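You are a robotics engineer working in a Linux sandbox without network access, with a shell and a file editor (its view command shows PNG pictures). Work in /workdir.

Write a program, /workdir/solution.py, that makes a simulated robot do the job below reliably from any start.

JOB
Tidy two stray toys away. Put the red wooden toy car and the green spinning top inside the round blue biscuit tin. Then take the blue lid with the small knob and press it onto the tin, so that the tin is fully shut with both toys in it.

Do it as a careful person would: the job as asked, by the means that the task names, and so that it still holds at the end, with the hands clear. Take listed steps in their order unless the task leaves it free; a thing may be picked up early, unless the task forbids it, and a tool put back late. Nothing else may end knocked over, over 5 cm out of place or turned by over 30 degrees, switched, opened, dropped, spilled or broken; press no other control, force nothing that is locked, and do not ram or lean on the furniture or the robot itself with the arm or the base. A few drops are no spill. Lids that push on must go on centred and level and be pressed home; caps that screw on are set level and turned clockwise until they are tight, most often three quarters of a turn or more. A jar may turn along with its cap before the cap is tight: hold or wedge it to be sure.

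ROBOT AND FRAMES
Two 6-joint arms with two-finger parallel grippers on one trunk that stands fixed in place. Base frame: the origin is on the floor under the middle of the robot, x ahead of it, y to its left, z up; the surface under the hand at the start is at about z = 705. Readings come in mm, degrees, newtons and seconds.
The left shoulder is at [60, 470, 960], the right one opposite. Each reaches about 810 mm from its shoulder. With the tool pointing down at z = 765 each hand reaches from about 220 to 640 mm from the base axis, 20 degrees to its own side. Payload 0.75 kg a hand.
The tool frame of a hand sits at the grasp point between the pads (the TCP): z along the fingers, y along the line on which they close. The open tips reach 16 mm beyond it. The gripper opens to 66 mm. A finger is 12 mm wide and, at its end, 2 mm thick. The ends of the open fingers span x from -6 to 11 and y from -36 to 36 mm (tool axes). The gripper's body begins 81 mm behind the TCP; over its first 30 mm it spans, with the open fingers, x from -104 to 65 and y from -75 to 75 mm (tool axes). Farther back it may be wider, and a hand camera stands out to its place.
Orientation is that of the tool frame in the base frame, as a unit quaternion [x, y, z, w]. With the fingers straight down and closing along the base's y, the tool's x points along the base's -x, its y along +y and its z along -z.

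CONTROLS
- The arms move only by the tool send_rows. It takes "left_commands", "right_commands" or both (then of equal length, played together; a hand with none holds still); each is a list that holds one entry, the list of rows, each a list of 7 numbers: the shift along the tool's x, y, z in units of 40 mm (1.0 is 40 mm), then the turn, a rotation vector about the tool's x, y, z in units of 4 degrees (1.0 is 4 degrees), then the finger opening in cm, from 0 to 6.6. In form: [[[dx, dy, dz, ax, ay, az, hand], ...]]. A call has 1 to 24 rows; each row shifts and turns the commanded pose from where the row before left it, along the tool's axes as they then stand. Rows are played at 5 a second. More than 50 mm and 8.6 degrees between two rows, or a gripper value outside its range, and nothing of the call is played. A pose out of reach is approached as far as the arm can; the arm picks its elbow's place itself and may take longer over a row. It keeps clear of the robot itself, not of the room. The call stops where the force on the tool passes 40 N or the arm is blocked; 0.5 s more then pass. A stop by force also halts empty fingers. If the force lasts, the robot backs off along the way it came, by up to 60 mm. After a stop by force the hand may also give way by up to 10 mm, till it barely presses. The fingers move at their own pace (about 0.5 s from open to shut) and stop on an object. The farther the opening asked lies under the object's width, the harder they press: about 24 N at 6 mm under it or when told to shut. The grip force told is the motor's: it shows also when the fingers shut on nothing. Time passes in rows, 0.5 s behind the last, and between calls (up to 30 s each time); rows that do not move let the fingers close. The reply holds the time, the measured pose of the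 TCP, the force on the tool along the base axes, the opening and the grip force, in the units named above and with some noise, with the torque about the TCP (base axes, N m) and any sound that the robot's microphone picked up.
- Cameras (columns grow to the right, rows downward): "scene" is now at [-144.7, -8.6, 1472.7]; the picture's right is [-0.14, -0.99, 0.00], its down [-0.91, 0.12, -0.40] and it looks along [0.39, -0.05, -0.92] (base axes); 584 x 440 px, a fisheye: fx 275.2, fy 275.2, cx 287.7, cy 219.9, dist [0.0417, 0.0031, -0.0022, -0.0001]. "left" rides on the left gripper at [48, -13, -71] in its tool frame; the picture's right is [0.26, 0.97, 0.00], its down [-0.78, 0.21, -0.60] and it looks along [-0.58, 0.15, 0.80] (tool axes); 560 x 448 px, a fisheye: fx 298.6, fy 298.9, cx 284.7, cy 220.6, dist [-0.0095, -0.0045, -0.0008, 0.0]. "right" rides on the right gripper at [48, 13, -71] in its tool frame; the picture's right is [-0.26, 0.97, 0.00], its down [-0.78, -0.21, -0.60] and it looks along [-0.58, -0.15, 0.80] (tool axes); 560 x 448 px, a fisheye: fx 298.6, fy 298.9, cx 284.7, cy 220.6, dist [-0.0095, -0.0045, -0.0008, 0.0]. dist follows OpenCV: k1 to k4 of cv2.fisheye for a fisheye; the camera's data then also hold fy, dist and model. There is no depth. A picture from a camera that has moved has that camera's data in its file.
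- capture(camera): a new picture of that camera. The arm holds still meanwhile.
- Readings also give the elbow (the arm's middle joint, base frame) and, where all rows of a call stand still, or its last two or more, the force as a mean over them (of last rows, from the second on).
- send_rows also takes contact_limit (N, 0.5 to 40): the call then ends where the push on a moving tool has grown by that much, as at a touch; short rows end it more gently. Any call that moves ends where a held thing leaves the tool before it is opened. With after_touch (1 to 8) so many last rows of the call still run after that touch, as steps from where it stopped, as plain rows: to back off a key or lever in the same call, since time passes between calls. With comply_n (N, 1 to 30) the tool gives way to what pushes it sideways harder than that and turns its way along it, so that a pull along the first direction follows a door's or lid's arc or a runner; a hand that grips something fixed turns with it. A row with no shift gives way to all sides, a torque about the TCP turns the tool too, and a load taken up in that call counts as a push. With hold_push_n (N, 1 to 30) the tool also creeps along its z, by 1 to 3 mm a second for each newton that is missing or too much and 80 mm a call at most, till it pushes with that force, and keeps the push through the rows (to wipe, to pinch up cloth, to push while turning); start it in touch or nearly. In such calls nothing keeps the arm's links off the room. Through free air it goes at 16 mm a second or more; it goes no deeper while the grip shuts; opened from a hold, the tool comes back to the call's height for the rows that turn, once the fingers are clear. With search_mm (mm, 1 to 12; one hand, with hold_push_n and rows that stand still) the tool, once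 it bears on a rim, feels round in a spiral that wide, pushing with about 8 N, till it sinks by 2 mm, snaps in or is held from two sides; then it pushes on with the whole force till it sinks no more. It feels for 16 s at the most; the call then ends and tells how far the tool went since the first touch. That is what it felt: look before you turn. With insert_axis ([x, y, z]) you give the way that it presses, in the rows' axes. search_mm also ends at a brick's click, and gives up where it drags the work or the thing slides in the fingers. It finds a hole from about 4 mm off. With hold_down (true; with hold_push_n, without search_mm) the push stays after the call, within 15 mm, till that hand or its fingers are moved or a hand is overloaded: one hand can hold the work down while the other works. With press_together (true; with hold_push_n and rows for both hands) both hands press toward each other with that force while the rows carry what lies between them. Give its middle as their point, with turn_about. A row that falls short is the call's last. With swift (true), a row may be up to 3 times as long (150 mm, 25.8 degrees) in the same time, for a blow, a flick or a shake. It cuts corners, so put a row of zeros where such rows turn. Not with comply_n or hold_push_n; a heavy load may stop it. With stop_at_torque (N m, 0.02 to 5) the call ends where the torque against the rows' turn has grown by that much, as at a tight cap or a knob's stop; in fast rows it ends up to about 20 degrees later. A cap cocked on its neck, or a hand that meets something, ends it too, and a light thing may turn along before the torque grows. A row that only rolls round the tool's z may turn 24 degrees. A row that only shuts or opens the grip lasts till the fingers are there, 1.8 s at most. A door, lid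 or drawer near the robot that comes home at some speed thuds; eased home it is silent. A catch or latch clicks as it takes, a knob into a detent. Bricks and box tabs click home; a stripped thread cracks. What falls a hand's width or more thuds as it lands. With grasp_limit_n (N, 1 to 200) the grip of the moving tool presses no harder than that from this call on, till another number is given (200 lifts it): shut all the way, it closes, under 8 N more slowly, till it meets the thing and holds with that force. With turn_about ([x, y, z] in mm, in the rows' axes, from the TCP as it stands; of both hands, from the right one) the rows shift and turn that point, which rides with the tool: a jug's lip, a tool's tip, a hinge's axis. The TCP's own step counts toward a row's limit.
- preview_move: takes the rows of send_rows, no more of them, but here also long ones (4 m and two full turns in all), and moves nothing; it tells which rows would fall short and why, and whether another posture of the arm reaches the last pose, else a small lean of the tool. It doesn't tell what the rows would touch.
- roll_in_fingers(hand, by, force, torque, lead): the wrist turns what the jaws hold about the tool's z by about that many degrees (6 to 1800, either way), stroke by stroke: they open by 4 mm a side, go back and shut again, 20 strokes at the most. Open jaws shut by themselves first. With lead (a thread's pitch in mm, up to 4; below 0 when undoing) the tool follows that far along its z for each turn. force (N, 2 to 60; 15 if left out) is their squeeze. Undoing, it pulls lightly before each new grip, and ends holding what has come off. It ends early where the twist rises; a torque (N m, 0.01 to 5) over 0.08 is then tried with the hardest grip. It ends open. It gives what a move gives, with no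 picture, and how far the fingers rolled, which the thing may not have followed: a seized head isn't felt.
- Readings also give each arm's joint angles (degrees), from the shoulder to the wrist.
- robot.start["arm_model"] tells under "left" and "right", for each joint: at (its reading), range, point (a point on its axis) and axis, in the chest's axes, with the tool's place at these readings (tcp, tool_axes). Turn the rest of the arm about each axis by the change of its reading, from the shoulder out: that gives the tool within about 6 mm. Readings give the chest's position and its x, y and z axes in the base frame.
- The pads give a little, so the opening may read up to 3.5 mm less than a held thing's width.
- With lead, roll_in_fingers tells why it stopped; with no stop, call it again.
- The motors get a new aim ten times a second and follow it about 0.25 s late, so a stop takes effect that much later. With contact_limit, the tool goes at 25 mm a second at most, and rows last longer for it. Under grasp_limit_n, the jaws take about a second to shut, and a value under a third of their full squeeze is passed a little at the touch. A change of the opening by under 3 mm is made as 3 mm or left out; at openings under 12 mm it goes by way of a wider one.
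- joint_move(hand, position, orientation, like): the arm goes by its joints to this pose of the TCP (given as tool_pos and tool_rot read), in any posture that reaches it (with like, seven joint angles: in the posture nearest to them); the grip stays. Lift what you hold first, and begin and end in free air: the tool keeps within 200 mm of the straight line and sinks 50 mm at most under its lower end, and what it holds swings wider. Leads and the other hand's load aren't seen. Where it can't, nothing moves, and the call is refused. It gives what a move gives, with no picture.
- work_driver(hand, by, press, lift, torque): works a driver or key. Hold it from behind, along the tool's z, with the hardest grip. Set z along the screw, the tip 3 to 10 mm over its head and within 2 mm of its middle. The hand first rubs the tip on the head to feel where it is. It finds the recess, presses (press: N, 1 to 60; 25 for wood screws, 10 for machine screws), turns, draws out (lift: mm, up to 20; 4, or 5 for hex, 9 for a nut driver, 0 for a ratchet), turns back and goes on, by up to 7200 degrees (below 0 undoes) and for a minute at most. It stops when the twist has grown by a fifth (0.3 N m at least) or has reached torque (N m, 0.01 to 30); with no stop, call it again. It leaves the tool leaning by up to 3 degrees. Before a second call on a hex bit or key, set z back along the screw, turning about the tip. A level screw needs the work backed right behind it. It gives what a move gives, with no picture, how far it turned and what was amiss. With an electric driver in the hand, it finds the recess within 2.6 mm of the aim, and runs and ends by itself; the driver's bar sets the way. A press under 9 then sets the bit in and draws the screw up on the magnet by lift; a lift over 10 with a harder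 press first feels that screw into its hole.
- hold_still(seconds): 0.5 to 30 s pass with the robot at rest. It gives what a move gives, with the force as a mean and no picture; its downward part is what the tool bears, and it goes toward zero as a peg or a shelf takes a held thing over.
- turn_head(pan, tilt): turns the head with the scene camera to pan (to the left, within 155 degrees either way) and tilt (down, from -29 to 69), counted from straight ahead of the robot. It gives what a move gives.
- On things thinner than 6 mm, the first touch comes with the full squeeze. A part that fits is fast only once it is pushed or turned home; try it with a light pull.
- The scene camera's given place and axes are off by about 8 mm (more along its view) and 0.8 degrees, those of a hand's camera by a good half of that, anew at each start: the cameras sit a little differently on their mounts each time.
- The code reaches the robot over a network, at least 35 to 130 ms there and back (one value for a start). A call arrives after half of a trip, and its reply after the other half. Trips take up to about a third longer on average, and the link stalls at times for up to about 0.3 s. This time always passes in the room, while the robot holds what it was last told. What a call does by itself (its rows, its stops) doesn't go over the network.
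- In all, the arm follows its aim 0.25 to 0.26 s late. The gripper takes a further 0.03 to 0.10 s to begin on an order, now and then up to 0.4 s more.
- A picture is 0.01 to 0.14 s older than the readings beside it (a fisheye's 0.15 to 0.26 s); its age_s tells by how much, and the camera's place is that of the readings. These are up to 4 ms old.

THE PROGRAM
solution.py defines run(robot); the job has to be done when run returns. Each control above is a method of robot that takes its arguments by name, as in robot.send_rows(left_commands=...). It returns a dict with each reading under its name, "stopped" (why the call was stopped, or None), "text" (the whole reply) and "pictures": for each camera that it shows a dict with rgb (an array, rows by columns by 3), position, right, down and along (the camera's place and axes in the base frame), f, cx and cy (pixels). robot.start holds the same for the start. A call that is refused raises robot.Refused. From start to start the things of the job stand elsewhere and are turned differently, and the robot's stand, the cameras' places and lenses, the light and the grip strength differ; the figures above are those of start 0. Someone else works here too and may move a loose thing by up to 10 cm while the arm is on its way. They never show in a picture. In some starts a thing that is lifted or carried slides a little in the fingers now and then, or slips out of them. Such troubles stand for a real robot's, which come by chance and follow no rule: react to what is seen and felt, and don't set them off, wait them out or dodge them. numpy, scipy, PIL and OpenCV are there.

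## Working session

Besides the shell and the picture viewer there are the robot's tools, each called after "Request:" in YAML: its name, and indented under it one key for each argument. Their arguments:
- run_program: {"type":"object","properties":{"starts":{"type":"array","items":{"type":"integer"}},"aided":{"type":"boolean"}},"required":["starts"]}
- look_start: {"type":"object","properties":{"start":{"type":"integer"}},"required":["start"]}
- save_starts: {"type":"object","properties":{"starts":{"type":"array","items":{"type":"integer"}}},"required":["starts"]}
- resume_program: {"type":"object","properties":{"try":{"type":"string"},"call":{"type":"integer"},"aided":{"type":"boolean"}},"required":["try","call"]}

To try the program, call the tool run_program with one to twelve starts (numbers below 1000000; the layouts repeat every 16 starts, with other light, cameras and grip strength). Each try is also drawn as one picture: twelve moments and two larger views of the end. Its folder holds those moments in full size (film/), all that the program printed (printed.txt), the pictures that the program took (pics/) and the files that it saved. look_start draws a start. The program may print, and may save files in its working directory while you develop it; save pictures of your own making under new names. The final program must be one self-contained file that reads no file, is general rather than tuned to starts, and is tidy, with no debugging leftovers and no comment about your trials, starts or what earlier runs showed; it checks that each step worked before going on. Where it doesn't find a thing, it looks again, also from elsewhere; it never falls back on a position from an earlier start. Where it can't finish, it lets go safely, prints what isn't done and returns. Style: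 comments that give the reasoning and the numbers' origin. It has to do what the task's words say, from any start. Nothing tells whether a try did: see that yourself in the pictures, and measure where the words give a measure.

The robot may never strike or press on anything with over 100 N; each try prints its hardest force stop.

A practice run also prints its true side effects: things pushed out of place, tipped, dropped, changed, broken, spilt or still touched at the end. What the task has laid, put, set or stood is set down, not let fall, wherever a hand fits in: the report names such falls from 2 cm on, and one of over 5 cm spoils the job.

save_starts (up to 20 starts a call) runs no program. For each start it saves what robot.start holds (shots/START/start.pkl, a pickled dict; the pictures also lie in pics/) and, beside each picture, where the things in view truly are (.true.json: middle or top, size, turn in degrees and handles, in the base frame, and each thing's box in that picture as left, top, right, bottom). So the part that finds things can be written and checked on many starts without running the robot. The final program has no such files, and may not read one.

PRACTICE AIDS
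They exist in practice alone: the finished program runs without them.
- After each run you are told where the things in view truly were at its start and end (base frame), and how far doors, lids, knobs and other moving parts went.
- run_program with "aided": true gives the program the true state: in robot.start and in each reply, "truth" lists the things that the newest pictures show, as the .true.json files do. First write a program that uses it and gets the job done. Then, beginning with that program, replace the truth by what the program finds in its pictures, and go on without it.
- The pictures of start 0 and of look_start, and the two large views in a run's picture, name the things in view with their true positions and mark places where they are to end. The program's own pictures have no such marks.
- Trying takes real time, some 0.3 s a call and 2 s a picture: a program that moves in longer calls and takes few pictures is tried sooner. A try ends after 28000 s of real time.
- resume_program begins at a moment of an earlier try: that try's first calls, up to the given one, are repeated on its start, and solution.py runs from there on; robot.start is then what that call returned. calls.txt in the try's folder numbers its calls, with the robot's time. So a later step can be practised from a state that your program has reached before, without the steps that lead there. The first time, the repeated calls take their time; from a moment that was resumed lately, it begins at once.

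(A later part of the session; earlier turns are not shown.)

```bash
cd /workdir; df -h . | tail -1; mkdir -p dev
cat > dev/base.py <<'E'
import numpy as np, cv2, pickle
from scipy.spatial.transform import Rotation as Rot

TABLE = 705.0
UPPER, UPPER_SKEW, FOREARM, HAND = np.hypot(300, 60), np.arctan2(60, 300), 300.0, 199.7
TOOL0 = np.array([[0, 0, 1], [0, 1, 0], [-1, 0, 0.]])
LO = np.radians([-175, -104, 2, -175, -105, -175]); HI = np.radians([175, 70, 178, 175, 126, 175])
SIGN = {'right': 1, 'left': -1}

def unit(v): v = np.asarray(v, float); return v / np.linalg.norm(v, axis=-1, keepdims=True)
def rx(a): c, s = np.cos(a), np.sin(a); return np.array([[1, 0, 0], [0, c, -s], [0, s, c]])
def ry(a): c, s = np.cos(a), np.sin(a); return np.array([[c, 0, s], [0, 1, 0], [-s, 0, c]])
def rz(a): c, s = np.cos(a), np.sin(a); return np.array([[c, -s, 0], [s, c, 0], [0, 0, 1]])
def rexp(v): return Rot.from_rotvec(v).as_matrix()
def rlog(R): return Rot.from_matrix(R).as_rotvec()
def shoulder(side): return np.array([60., -470. * SIGN[side], 960.])

def fk(side, q):
    s = SIGN[side]; H = rz(s * q[0]); a = q[1] + UPPER_SKEW
    F = H @ ry(q[1] + q[2] - np.pi / 2)
    w = shoulder(side) + H @ [UPPER * np.sin(a), 0, UPPER * np.cos(a)] + FOREARM * F[:, 0]
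    R = F @ rx(s * q[3]) @ ry(q[4]) @ rx(s * q[5]) @ TOOL0
    return w + HAND * R[:, 2], R

def ik(side, p, R, near=None):
    s = SIGN[side]; w = p - HAND * R[:, 2] - shoulder(side)
    h, r, d = np.arctan2(w[1], w[0]), np.hypot(w[0], w[1]), np.linalg.norm(w)
    c = (d * d - UPPER ** 2 - FOREARM ** 2) / (2 * UPPER * FOREARM)
    if abs(c) > 1: return None
    bend = np.arccos(c)
    a = np.arctan2(r, w[2]) - np.arctan2(FOREARM * np.sin(bend), UPPER + FOREARM * c)
    q1, q2 = a - UPPER_SKEW, bend + UPPER_SKEW
    M = (rz(h) @ ry(q1 + q2 - np.pi / 2)).T @ R @ TOOL0.T
    q4 = np.arccos(np.clip(M[0, 0], -1, 1)); q3 = np.arctan2(M[1, 0], -M[2, 0]); q5 = np.arctan2(M[0, 1], M[0, 2])
    q = np.array([s * h, q1, q2, s * q3, q4, s * q5])
    if near is not None:
        q2_ = q.copy(); q2_[4] *= -1; q2_[[3, 5]] = (q2_[[3, 5]] + 2 * np.pi) % (2 * np.pi) - np.pi
        if np.abs(q2_ - near).sum() < np.abs(q - near).sum(): q = q2_
    return q

def down(yaw_deg=0.):
    return rz(np.radians(yaw_deg)) @ np.diag([-1., 1, -1])

class Cam:
    def __init__(s, pic):
        s.rgb = pic['rgb']; s.p = np.array(pic['position'], float)
        s.R = Rot.from_matrix(np.array([pic['right'], pic['down'], pic['along']], float).T).as_matrix()
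        s.f = np.array([pic['f'], pic.get('fy', pic['f'])]); s.c = np.array([pic['cx'], pic['cy']]); s.k = np.array(pic.get('dist', [0] * 4), float)
    def pix_c(s, X):
        r = np.maximum(np.hypot(X[..., 0], X[..., 1]), 1e-9); t = np.arctan2(r, X[..., 2]); t2 = t * t; k = s.k
        td = t * (1 + t2 * (k[0] + t2 * (k[1] + t2 * (k[2] + t2 * k[3]))))
        return X[..., :2] * (td / r)[..., None] * s.f + s.c
    def pix(s, P): return s.pix_c((np.asarray(P, float) - s.p) @ s.R)
    def ray_c(s, uv):
        m = (np.asarray(uv, float) - s.c) / s.f; td = np.maximum(np.hypot(m[..., 0], m[..., 1]), 1e-9); t = td.copy(); k = s.k
        for _ in range(6):
            t2 = t * t; t = td / (1 + t2 * (k[0] + t2 * (k[1] + t2 * (k[2] + t2 * k[3]))))
        return np.concatenate([m * (np.sin(t) / td)[..., None], np.cos(t)[..., None]], -1)
    def ray(s, uv): return s.ray_c(uv) @ s.R.T
    def on_plane(s, uv, z):
        d = s.ray(uv); return s.p + d * ((z - s.p[2]) / d[..., 2])[..., None]

class Arm:
    def __init__(s, robot, side, log):
        s.robot, s.side, s.log = robot, side, log; s.read(robot.start); s.cp, s.cR = s.p.copy(), s.R.copy(); s.grip = 66.
    def read(s, r):
        s.r = r; s.p = np.array(r[s.side + '_tool_pos']); s.R = Rot.from_quat(r[s.side + '_tool_rot']).as_matrix()
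        s.q = np.radians(np.delete(r[s.side + '_joint angles'], 2)); s.F = np.array(r[s.side + '_contact_force']); s.opening = r[s.side + '_opening']
    def send(s, poses, **kw):
        for i in range(0, len(poses), 24):
            rows = []
            for p, R in poses[i:i + 24]:
                rows.append([*(s.cR.T @ (p - s.cp) / 40), *(np.degrees(rlog(s.cR.T @ R)) / 4), s.grip / 10]); s.cp, s.cR = p.copy(), R.copy()
            r = s.robot.send_rows(**{s.side + '_commands': [[list(map(float, x)) for x in rows]]}, **kw); s.read(r)
            s.log.append(dict(kind='move', side=s.side, cp=s.cp, cR=s.cR, r=r, kw=kw))
            if r['stopped']: print('STOP', r['stopped']); break
        return r
    def line(s, p, R=None, step=35., turn=7., settle=1, **kw):
        p = np.array(p, float); R = s.cR if R is None else R; v = rlog(s.cR.T @ R)
        n = max(1, int(np.ceil(max(np.linalg.norm(p - s.cp) / step, np.degrees(np.linalg.norm(v)) / turn))))
        return s.send([(s.cp + (p - s.cp) * t, s.cR @ rexp(v * t)) for t in list(np.arange(1, n + 1) / n) + [1] * settle], **kw)
    def joints(s, p, R, settle=1):
        q0 = ik(s.side, s.cp, s.cR, s.q); q1 = ik(s.side, np.array(p, float), R)
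        if q1 is None or (q1 < LO).any() or (q1 > HI).any(): print('no ik', p, None if q1 is None else np.degrees(q1).round()); return None
        for n in range(1, 200):
            poses = [fk(s.side, q0 + (q1 - q0) * t) for t in np.arange(n + 1) / n]
            if all(np.linalg.norm(a[0] - b[0]) < 40 and np.linalg.norm(rlog(a[1].T @ b[1])) < np.radians(8) for a, b in zip(poses, poses[1:])): break
        return s.send(poses[1:] + poses[-1:] * settle)
    def shot(s, tag='', cam=None):
        r = s.robot.capture(camera=cam or s.side); pic = r['pictures'][cam or s.side]
        s.log.append(dict(kind='pic', tag=tag, side=s.side, cam=cam or s.side, pic=pic, p=s.p, R=s.R, q=s.q, cp=s.cp, cR=s.cR, F=s.F, opening=s.opening, truth=r.get('truth')))
        return Cam(pic)

def mount(side):
    s = SIGN[side]
    return np.array([48., 13 * s, -71]), Rot.from_matrix(np.array([[-.26 * s, .97, 0], [-.78, -.21 * s, -.6], [-.58, -.15 * s, .8]]).T).as_matrix()

def truth(r, name):
    return [t for t in r['truth'] if t['name'] == name and not (name == 'toy car' and t['centre'][1] < -450)][0]
E
cat > dev/exp2.py <<'E'

def run(robot):
    log = []
    L, Rr = Arm(robot, 'left', log), Arm(robot, 'right', log)
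    tin = np.array(truth(robot.start, 'biscuit tin')['centre']); lid = np.array(truth(robot.start, 'lid')['centre'])
    rng = np.random.default_rng(1)
    def view(A, target, n, dist=(300, 400)):
        k = 0
        while k < n:
            yaw = rng.uniform(-150, 150); lean = rng.normal(0, np.radians(14), 2)
            R = rexp([*lean, 0]) @ down(yaw)
            m, Rc = mount(A.side)
            d = R @ Rc @ unit([0, -0.38, 1])
            C = target - d * rng.uniform(*dist); p = C - R @ m
            q = ik(A.side, p, R)
            if q is None or (q < LO + .2).any() or (q > HI - .2).any() or q[2] < .6 or q[4] < .4 or p[2] < 900 or p[0] < 180 or p[0] > 520 or p[1] < -450: continue
            A.joints(p, R, settle=2); A.shot('cal'); k += 1
    try:
        L.joints([300, 400, 1000], down(-20))
        view(Rr, (tin * .6 + lid * .4), 16)
        Rr.grip = 0; Rr.line(Rr.cp, settle=4); Rr.shot('closed'); Rr.grip = 33; Rr.line(Rr.cp, settle=4); Rr.shot('half'); Rr.grip = 66
        Rr.joints([300, -450, 1000], down(0))
        view(L, tin, 14)
        L.grip = 0; L.line(L.cp, settle=4); L.shot('closed'); L.grip = 33; L.line(L.cp, settle=4); L.shot('half'); L.grip = 66
    finally:
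        pickle.dump(log, open('log.pkl', 'wb'))
E
python3 - <<'E'
import sys; sys.path.insert(0,'dev')
from base import *
for s in range(0,16,3):
    d=pickle.load(open(f'shots/{s}/start.pkl','rb'))
    for side in SIGN:
        q=np.radians(np.delete(d['arm_model'][side]['at'],2)); p,R=fk(side,q)
        Rm=Rot.from_quat(d[side+'_tool_rot']).as_matrix()
        c=Cam(d['pictures'][side])
        print(side,(p-d[side+'_tool_pos']).round(2),np.degrees(rlog(R.T@Rm)).round(2),np.degrees(ik(side,np.array(d[side+'_tool_pos']),Rm)-q).round(2), ((c.p-p)@R).round(1), np.degrees(rlog(mount(side)[1].T@R.T@c.R)).round(2))
E
cat dev/base.py dev/exp2.py > solution.py
```

```text
/dev/vda        252G  1.4G   80G   2% /
right [ 0.34  0.37 -0.14] [ 0.08 -0.05  0.05] [ 0.01 -0.1   0.11 -0.09 -0.03  0.07] [ 48.7  12.9 -71.5] [-0.   -0.09 -0.17]
left [ 0.11 -0.17 -0.09] [-0.03 -0.08 -0.01] [ 0.03 -0.11  0.18 -0.09 -0.09  0.03] [ 48.7 -12.2 -70.5] [0.02 0.05 0.04]
right [ 0.27  0.5  -0.01] [-0.08 -0.14  0.09] [ 0.01 -0.21  0.26 -0.06 -0.19  0.1 ] [ 48.8  12.9 -71.4] [ 0.04 -0.11 -0.06]
left [ 0.08 -0.28 -0.17] [ 0.01 -0.11  0.01] [ 0.03 -0.13  0.17 -0.1  -0.11  0.  ] [ 48.8 -12.2 -70.3] [0.03 0.02 0.18]
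right [ 0.33  0.05 -0.08] [ 0.02 -0.14  0.  ] [ 0.05 -0.15  0.17 -0.07 -0.15  0.06] [ 48.9  12.5 -71.2] [ 0.08 -0.06  0.04]
left [ 0.02 -0.33 -0.13] [-0.03  0.06 -0.01] [-0.03 -0.03  0.02  0.03  0.06 -0.01] [ 48.7 -12.9 -70.5] [0.02 0.07 0.28]
right [0.11 0.5  0.04] [-0.   -0.06  0.09] [-0.01 -0.11  0.17 -0.04 -0.09  0.08] [ 48.8  12.3 -71.3] [ 0.01 -0.03 -0.05]
left [ 0.14 -0.35  0.03] [ 0.04 -0.03 -0.09] [-0.01 -0.11  0.17 -0.   -0.11  0.07] [ 48.6 -13.  -70.5] [-0.02  0.08  0.17]
right [0.38 0.24 0.15] [-0.01 -0.05 -0.  ] [ 0.02 -0.11  0.17 -0.03 -0.1   0.03] [ 48.9  12.  -71.2] [ 0.04 -0.02 -0.1 ]
left [ 0.25 -0.14 -0.02] [ 0.02  0.06 -0.04] [-0.01 -0.05  0.08  0.06 -0.02  0.04] [ 48.5 -13.2 -70.3] [0.01 0.11 0.16]
right [ 0.44 -0.01 -0.05] [ 0.02 -0.07  0.06] [ 0.04 -0.13  0.17 -0.04 -0.1   0.1 ] [ 47.9  12.2 -71.5] [ 0.03 -0.05  0.01]
left [ 0.12 -0.32  0.1 ] [ 0.07  0.   -0.05] [-0.03 -0.11  0.19  0.05 -0.13  0.01] [ 47.4 -12.5 -70.2] [-0.03  0.06  0.25]
```

Request:
run_program:
  starts: [2,8]
  aided: true

```text
start 2: the program ran to its end; ended at 128 s after 74 calls; force stops 0; side effects: none; picture: runs/003_start2/film.png
truly, at the start (base frame, mm): toy car middle [419.0, 165.0, 736.0], turned 120.0 degrees; biscuit tin middle [361.0, -60.0, 747.0], turned -89.0 degrees; spinning top middle [521.0, -5.0, 728.0], turned 141.0 degrees; rear wheels of the red toy car middle [437.0, 134.0, 721.0], turned to 0.0 degrees (shut 0.0, open 360.0); front wheels of the red toy car middle [401.0, 196.0, 721.0], turned to 0.0 degrees (shut 0.0, open 360.0); lid middle [450.0, -300.0, 722.0], turned -90.0 degrees; left birch drawer middle [431.0, 144.0, 591.0], slid to 0.0 (shut 0.0, open 304.0); blue cylinder block middle [658.0, -193.0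, 724.0], turned -73.0 degrees; blue stacking ring middle [635.0, -70.0, 714.0], turned -90.0 degrees; green hexagon block middle [658.0, -299.0, 724.0], turned -39.0 degrees; yellow triangle block middle [685.0, -243.0, 724.0], turned -56.0 degrees; red cube block middle [680.0, -140.0, 721.0], turned -90.0 degrees; middle birch drawer middle [431.0, -278.0, 591.0], slid to 0.0 (shut 0.0, open 304.0)
truly, at the end (base frame, mm): toy car middle [419.0, 165.0, 736.0], turned 120.0 degrees; biscuit tin middle [361.0, -60.0, 747.0], turned -89.0 degrees; spinning top middle [521.0, -5.0, 728.0], turned 141.0 degrees; rear wheels of the red toy car middle [437.0, 134.0, 721.0], turned to 0.0 degrees (shut 0.0, open 360.0); toy car middle [410.0, -574.0, 736.0], turned -90.0 degrees; front wheels of the red toy car middle [401.0, 196.0, 721.0], turned to 0.0 degrees (shut 0.0, open 360.0); rear wheels of the blue toy car middle [410.0, -538.0, 721.0], turned to 0.0 degrees (shut 0.0, open 360.0); front wheels of the blue toy car middle [410.0, -610.0, 721.0], turned to 0.0 degrees (shut 0.0, open 360.0); lid middle [450.0, -300.0, 722.0], turned -90.0 degrees; glockenspiel mallet middle [562.0, -470.0, 713.0], turned -90.0 degrees; left birch drawer middle [431.0, 144.0, 591.0], slid to 0.0 (shut 0.0, open 304.0); blue stacking ring middle [635.0, -70.0, 714.0], turned -90.0 degrees; toy glockenspiel middle [650.0, -470.0, 718.0], turned -90.0 degrees
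truly, parts that move: rear wheels of the red toy car turns from 0 (shut) to 360 (open) degrees: 0 at the start, 0 to 0 on the way, 0 at the end; front wheels of the red toy car turns from 0 (shut) to 360 (open) degrees: 0 at the start, 0 to 0 on the way, 0 at the end; left birch drawer slides from 0 (shut) to 304 (open) mm: 0 at the start, 0 to 0 on the way, 0 at the end; middle birch drawer slides from 0 (shut) to 304 (open) mm: 0 at the start, 0 to 0 on the way, 0 at the end; rear wheels of the blue toy car turns from 0 (shut) to 360 (open) degrees: 0 at the start, 0 to 0 on the way, 0 at the end; front wheels of the blue toy car turns from 0 (shut) to 360 (open) degrees: 0 at the start, 0 to 0 on the way, 0 at the end; shape sorter lid turns from 0 (shut) to 115 (open) degrees: -0 at the start, -0 to -0 on the way, -0 at the end

start 8: the program ran to its end; ended at 126 s after 74 calls; force stops 0; side effects: none; picture: runs/003_start8/film.png
truly, at the start (base frame, mm): toy car middle [362.0, 228.0, 736.0], turned -120.0 degrees; biscuit tin middle [381.0, -5.0, 747.0], turned 91.0 degrees; spinning top middle [524.0, 37.0, 728.0], turned -98.0 degrees; front wheels of the red toy car middle [344.0, 197.0, 721.0], turned to 0.0 degrees (shut 0.0, open 360.0); rear wheels of the red toy car middle [380.0, 259.0, 721.0], turned to 0.0 degrees (shut 0.0, open 360.0); left birch drawer middle [431.0, 194.0, 591.0], slid to 0.0 (shut 0.0, open 304.0); blue stacking ring middle [635.0, -20.0, 714.0], turned -90.0 degrees; lid middle [450.0, -250.0, 722.0], turned -90.0 degrees
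truly, at the end (base frame, mm): toy car middle [362.0, 228.0, 736.0], turned -120.0 degrees; biscuit tin middle [381.0, -5.0, 747.0], turned 91.0 degrees; spinning top middle [524.0, 37.0, 728.0], turned -98.0 degrees; toy car middle [410.0, -524.0, 736.0], turned -90.0 degrees; rear wheels of the blue toy car middle [410.0, -488.0, 721.0], turned to 0.0 degrees (shut 0.0, open 360.0); front wheels of the blue toy car middle [410.0, -560.0, 721.0], turned to 0.0 degrees (shut 0.0, open 360.0); lid middle [450.0, -250.0, 722.0], turned -90.0 degrees; front wheels of the red toy car middle [344.0, 197.0, 721.0], turned to 0.0 degrees (shut 0.0, open 360.0); glockenspiel mallet middle [562.0, -420.0, 713.0], turned -90.0 degrees; rear wheels of the red toy car middle [380.0, 259.0, 721.0], turned to 0.0 degrees (shut 0.0, open 360.0); sponge middle [585.0, -635.0, 721.0]; blue stacking ring middle [635.0, -20.0, 714.0], turned -90.0 degrees
truly, parts that move: front wheels of the red toy car turns from 0 (shut) to 360 (open) degrees: 0 at the start, 0 to 0 on the way, 0 at the end; rear wheels of the red toy car turns from 0 (shut) to 360 (open) degrees: 0 at the start, 0 to 0 on the way, 0 at the end; left birch drawer slides from 0 (shut) to 304 (open) mm: 0 at the start, 0 to 0 on the way, 0 at the end; middle birch drawer slides from 0 (shut) to 304 (open) mm: 0 at the start, 0 to 0 on the way, 0 at the end; rear wheels of the blue toy car turns from 0 (shut) to 360 (open) degrees: 0 at the start, 0 to 0 on the way, 0 at the end; front wheels of the blue toy car turns from 0 (shut) to 360 (open) degrees: 0 at the start, 0 to 0 on the way, 0 at the end
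```

```bash
cd /workdir; cat > dev/tools.py <<'E'
import sys, pickle, json, glob, os
import numpy as np, cv2
from PIL import Image
def sheet(ims, cols, out, scale=1.0, labels=None):
    ims=[np.ascontiguousarray(i) if scale==1 else cv2.resize(i,None,fx=scale,fy=scale,interpolation=cv2.INTER_AREA if scale<1 else cv2.INTER_CUBIC) for i in ims]
    h=max(i.shape[0] for i in ims); w=max(i.shape[1] for i in ims); rows=(len(ims)+cols-1)//cols
    W=np.zeros((rows*h,cols*w,3),np.uint8)
    for k,i in enumerate(ims):
        i=i.copy()
        if labels: cv2.putText(i,str(labels[k]),(4,14),0,.45,(255,255,0),1,cv2.LINE_AA)
        W[(k//cols)*h:(k//cols)*h+i.shape[0],(k%cols)*w:(k%cols)*w+i.shape[1]]=i
    Image.fromarray(W).save('/workdir/view/'+out)
def load(run): return pickle.load(open(f'/workdir/runs/{run}/log.pkl','rb'))
def pics(run): return [e for e in load(run) if e['kind']=='pic']
E
ls runs/003_start2; python3 - <<'E'
import sys; sys.path.insert(0,'dev')
from tools import *
P=pics('003_start2')
sheet([P[i]['pic']['rgb'] for i in [0,1,2,15,16,17]],3,'a.png')
print(P[0]['truth'][:3])
E
```

```text
calls.txt
film
film.png
log.pkl
pics
printed.txt
solution.py
[{'name': 'toy car', 'centre': [419.0, 165.0, 736.0], 'size': [125.0, 62.0, 62.0], 'yaw': 120.0, 'tilt': 0, 'foot_top_z': [705.0, 767.0]}, {'name': 'biscuit tin', 'centre': [361.0, -60.0, 747.0], 'size': [196.0, 196.0, 85.0], 'yaw': -89.0, 'tilt': 0, 'foot_top_z': [705.0, 790.0]}, {'name': 'spinning top', 'centre': [521.0, -5.0, 728.0], 'size': [68.0, 50.0, 45.0], 'yaw': 141.0, 'tilt': 0, 'foot_top_z': [705.0, 750.0]}]
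```

View /workdir/view/a.png

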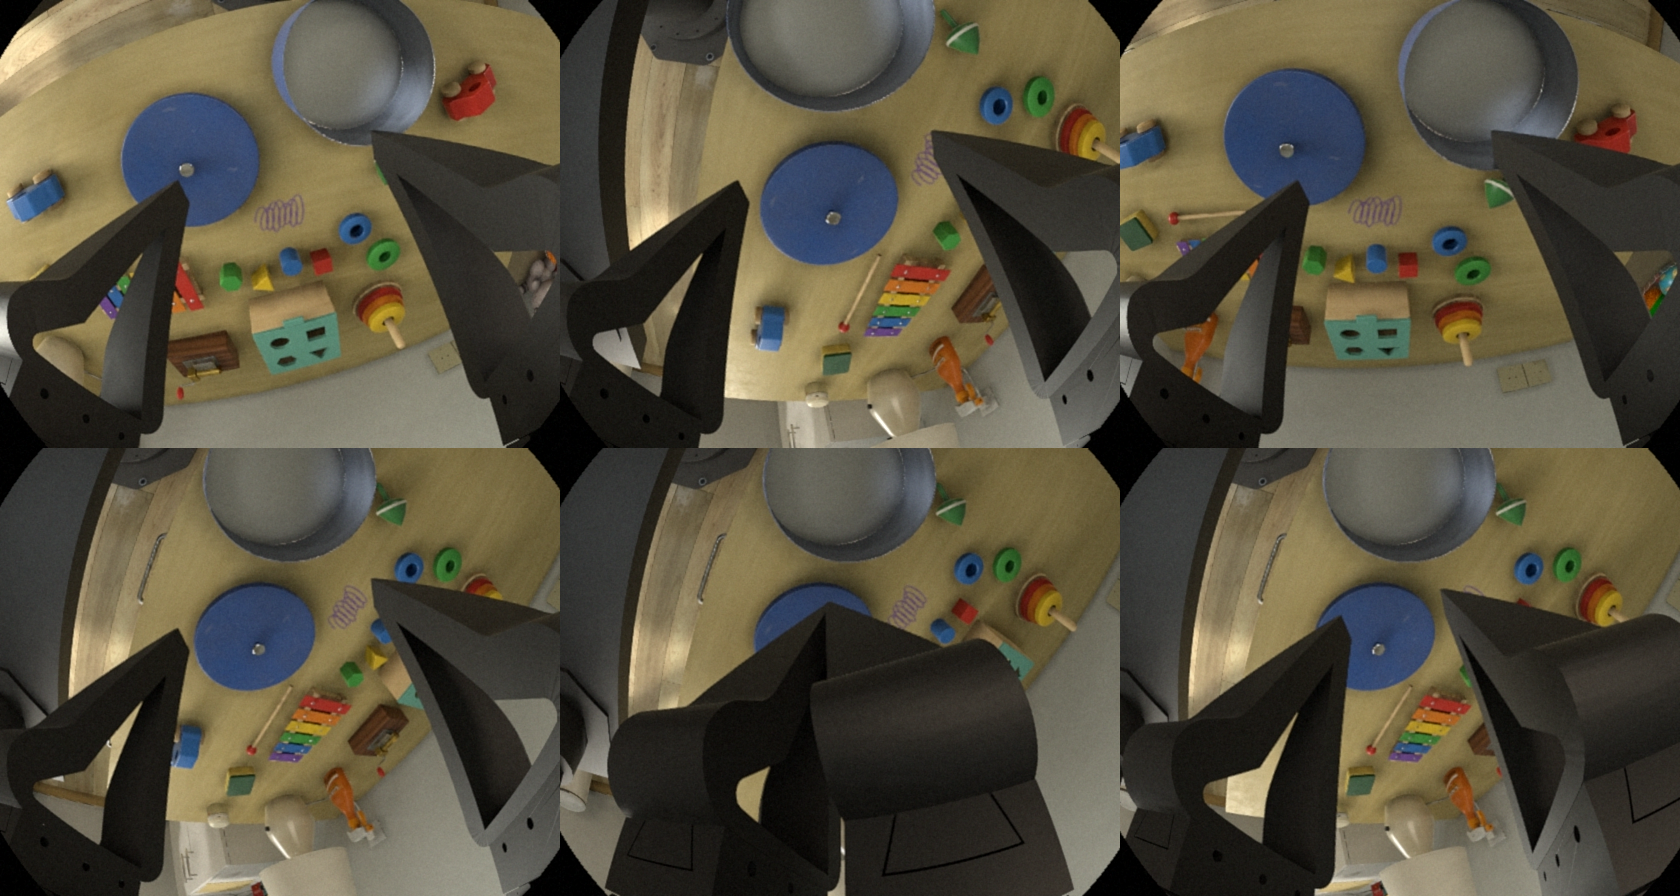

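```bash
cd /workdir; cat > dev/exp3.py <<'E'

def tool(heading, pitch, roll=0):
    return rz(np.radians(heading)) @ ry(np.radians(pitch)) @ rx(np.radians(roll)) @ TOOL0

def run(robot):
    log = []
    L, Rr = Arm(robot, 'left', log), Arm(robot, 'right', log)
    T = {n: truth(robot.start, n) for n in ['biscuit tin', 'lid', 'toy car', 'spinning top']}
    tin, lid, car, top = [np.array(T[n]['centre']) for n in T]
    def near(A, target, heading, pitch, back, z, tag):
        R = tool(heading, pitch); d = np.array([np.cos(np.radians(heading)), np.sin(np.radians(heading)), 0])
        p = np.array([*(target - d * back)[:2], z])
        if A.joints([p[0], p[1], 930], R) is None: return
        A.line(p, settle=2); A.shot(tag); A.line([p[0], p[1], 930])
    try:
        Rr.joints([300, -450, 1000], down(0))
        near(L, top, -60, 55, 70, 765, 'top side')
        near(L, top, -60, 80, 10, 790, 'top above')
        near(L, top, -60, 60, 25, 775, 'top near')
        near(L, car, -60, 55, 90, 765, 'car side')
        near(L, car, -40, 90, 0, 830, 'car above')
        near(L, tin, -80, 60, 170, 830, 'tin side')
        L.joints([300, 400, 1000], down(-20))
        near(Rr, lid, 10, 60, 50, 775, 'knob side')
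        near(Rr, lid, 10, 60, 130, 760, 'lid side')
        near(Rr, lid, 10, 90, 0, 775, 'knob above')
        Rr.joints([400, -60, 950], tool(50, 0)); Rr.line([420, -20, 915], settle=2)
        L.joints([300, 200, 1120], down(-60)); L.line([385, -20, 1120], tool(-60, 78), settle=2)
        L.shot('hand0'); log[-1]['other'] = (Rr.p, Rr.R)
        Rr.grip = 0; Rr.line(Rr.cp, settle=4); L.shot('hand0 shut'); log[-1]['other'] = (Rr.p, Rr.R); Rr.grip = 66
        Rr.line(Rr.cp, tool(50, 0, 90), settle=2); L.shot('hand90'); log[-1]['other'] = (Rr.p, Rr.R)
        Rr.line(Rr.cp, tool(50, 0, 0), settle=2); Rr.line(Rr.cp, tool(50, 0, -90), settle=2); L.shot('hand-90'); log[-1]['other'] = (Rr.p, Rr.R)
    finally:
        pickle.dump(log, open('log.pkl', 'wb'))
E
cat dev/base.py dev/exp3.py > solution.py
```

```text
(no output)
```

Request:
run_program:
  starts: [7]
  aided: true

```text
start 7: the program ran to its end; ended at 76 s after 49 calls; force stops 0; side effects: none; picture: runs/004_start7/film.png
truly, at the start (base frame, mm): toy car middle [345.0, 195.0, 736.0], turned 136.0 degrees; biscuit tin middle [315.0, -78.0, 747.0], turned -1.0 degrees; spinning top middle [468.0, 24.0, 728.0], turned -98.0 degrees; rear wheels of the red toy car middle [371.0, 170.0, 721.0], turned to 0.0 degrees (shut 0.0, open 360.0); front wheels of the red toy car middle [319.0, 220.0, 721.0], turned to 0.0 degrees (shut 0.0, open 360.0); lid middle [400.0, -300.0, 722.0], turned -90.0 degrees
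truly, at the end (base frame, mm): toy car middle [345.0, 195.0, 736.0], turned 136.0 degrees; biscuit tin middle [315.0, -78.0, 747.0], turned -1.0 degrees; spinning top middle [468.0, 24.0, 728.0], turned -98.0 degrees; blue stacking ring middle [585.0, -70.0, 714.0], turned -90.0 degrees; rear wheels of the red toy car middle [371.0, 170.0, 721.0], turned to 0.0 degrees (shut 0.0, open 360.0); red cube block middle [630.0, -140.0, 721.0], turned -90.0 degrees; blue cylinder block middle [608.0, -193.0, 724.0], turned -73.0 degrees; green stacking ring middle [665.0, -15.0, 714.0], turned -90.0 degrees; lid middle [400.0, -300.0, 722.0], turned -90.0 degrees; front wheels of the red toy car middle [319.0, 220.0, 721.0], turned to 0.0 degrees (shut 0.0, open 360.0); yellow triangle block middle [635.0, -243.0, 724.0], turned -56.0 degrees; green hexagon block middle [608.0, -299.0, 724.0], turned -39.0 degrees; shape sorter lid middle [763.0, -215.0, 794.0], turned to -0.0 degrees (shut 0.0, open 115.0); yellow stacking ring middle [800.0, -25.0, 766.0], turned -90.0 degrees; orange stacking ring middle [800.0, -25.0, 748.0], turned -90.0 degrees; red stacking ring middle [800.0, -25.0, 730.0], turned -90.0 degrees
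truly, parts that move: rear wheels of the red toy car turns from 0 (shut) to 360 (open) degrees: 0 at the start, 0 to 0 on the way, 0 at the end; front wheels of the red toy car turns from 0 (shut) to 360 (open) degrees: 0 at the start, 0 to 0 on the way, 0 at the end; rear wheels of the blue toy car turns from 0 (shut) to 360 (open) degrees: 0 at the start, 0 to 0 on the way, 0 at the end; front wheels of the blue toy car turns from 0 (shut) to 360 (open) degrees: 0 at the start, 0 to 0 on the way, 0 at the end; middle birch drawer slides from 0 (shut) to 304 (open) mm: 0 at the start, 0 to 0 on the way, 0 at the end; left birch drawer slides from 0 (shut) to 304 (open) mm: 0 at the start, 0 to 0 on the way, 0 at the end; top grey drawer slides from 0 (shut) to 296 (open) mm: 0 at the start, 0 to 0 on the way, 0 at the end; shape sorter lid turns from 0 (shut) to 115 (open) degrees: -0 at the start, -0 to -0 on the way, -0 at the end
no ik [400, -60, 950] [  51.   25.  125. -179.   59.  180.]
```

```bash
cd /workdir; python3 - <<'E'
import sys; sys.path.insert(0,'dev')
from tools import *
P=pics('004_start7')
print([p['tag'] for p in P])
sheet([p['pic']['rgb'][:330][::-1,::-1] for p in P[:12]],3,'a.png',labels=[p['tag'] for p in P])
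E
```

```text
['top side', 'top above', 'top near', 'car side', 'car above', 'tin side', 'knob side', 'lid side', 'knob above', 'hand0', 'hand0 shut', 'hand90', 'hand-90']
```

View /workdir/view/a.png

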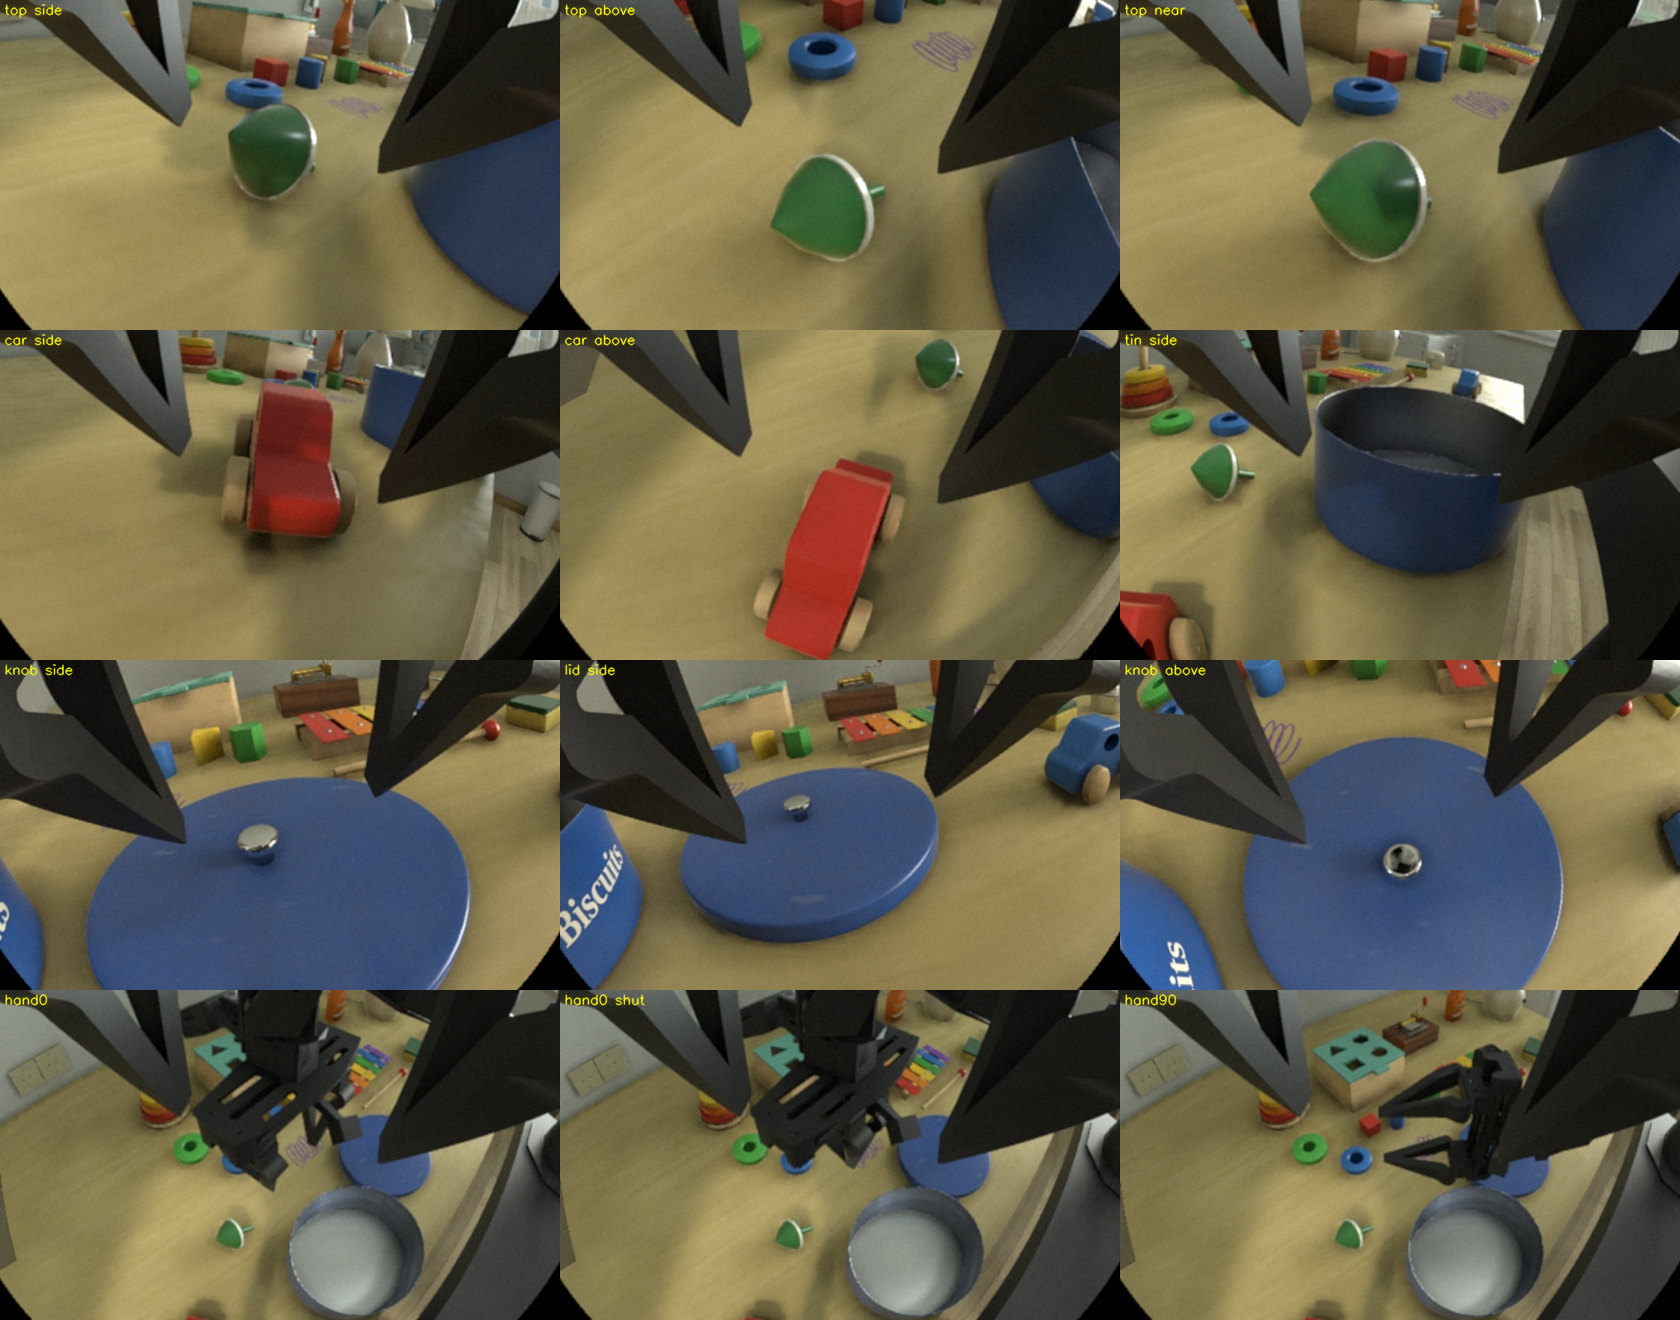

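```bash
cd /workdir; python3 - <<'E'
import sys; sys.path.insert(0,'dev')
from tools import *
from base import *
P=pics('004_start7')
out=[]
for e in P[9:]:
    p,R=e['other']; c=Cam(e['pic'])
    v=R.T@(c.p-p); print(e['tag'],p,R.round(2).tolist(),v.round())
    # orthorectify on the tool plane facing the camera
    ax=1 if abs(v[0])>abs(v[1]) else 0
    a,z=np.meshgrid(np.arange(-130,130,.6),np.arange(-190,40,.6))
    X=np.zeros(a.shape+(3,)); X[...,ax]=a; X[...,2]=z
    uv=c.pix(p+X@R.T).astype(np.float32)
    im=cv2.remap(c.rgb,uv[...,0],uv[...,1],cv2.INTER_CUBIC); im=(255*(im/255.)**.6).astype(np.uint8)
    for g in range(-120,130,20): cv2.line(im,(int((g+130)/.6),0),(int((g+130)/.6),999),(0,255,255) if g==0 else (255,80,80),1)
    for g in range(-180,40,20): cv2.line(im,(0,int((g+190)/.6)),(999,int((g+190)/.6)),(0,255,255) if g==0 else (255,80,80),1)
    out.append(im)
sheet(out[2:],2,'a.png',scale=1.5)
E
```

```text
hand0 [420.  -22.3 951. ] [[-0.98, -0.17, 0.0], [-0.17, 0.98, -0.0], [-0.0, -0.0, -1.0]] [  80.  131. -237.]
hand0 shut [420.3 -21.5 951.2] [[-0.98, -0.17, 0.0], [-0.17, 0.98, 0.0], [-0.0, -0.0, -1.0]] [  80.  130. -236.]
hand90 [422.5 -22.1 955.6] [[-0.8, 0.02, 0.6], [0.6, 0.1, 0.79], [-0.04, 0.99, -0.1]] [142. 239.   6.]
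hand-90 [421.6 -21.9 952.7] [[-0.08, -0.8, 0.59], [-0.07, 0.6, 0.8], [-0.99, 0.02, -0.1]] [-233.  156.    7.]
```

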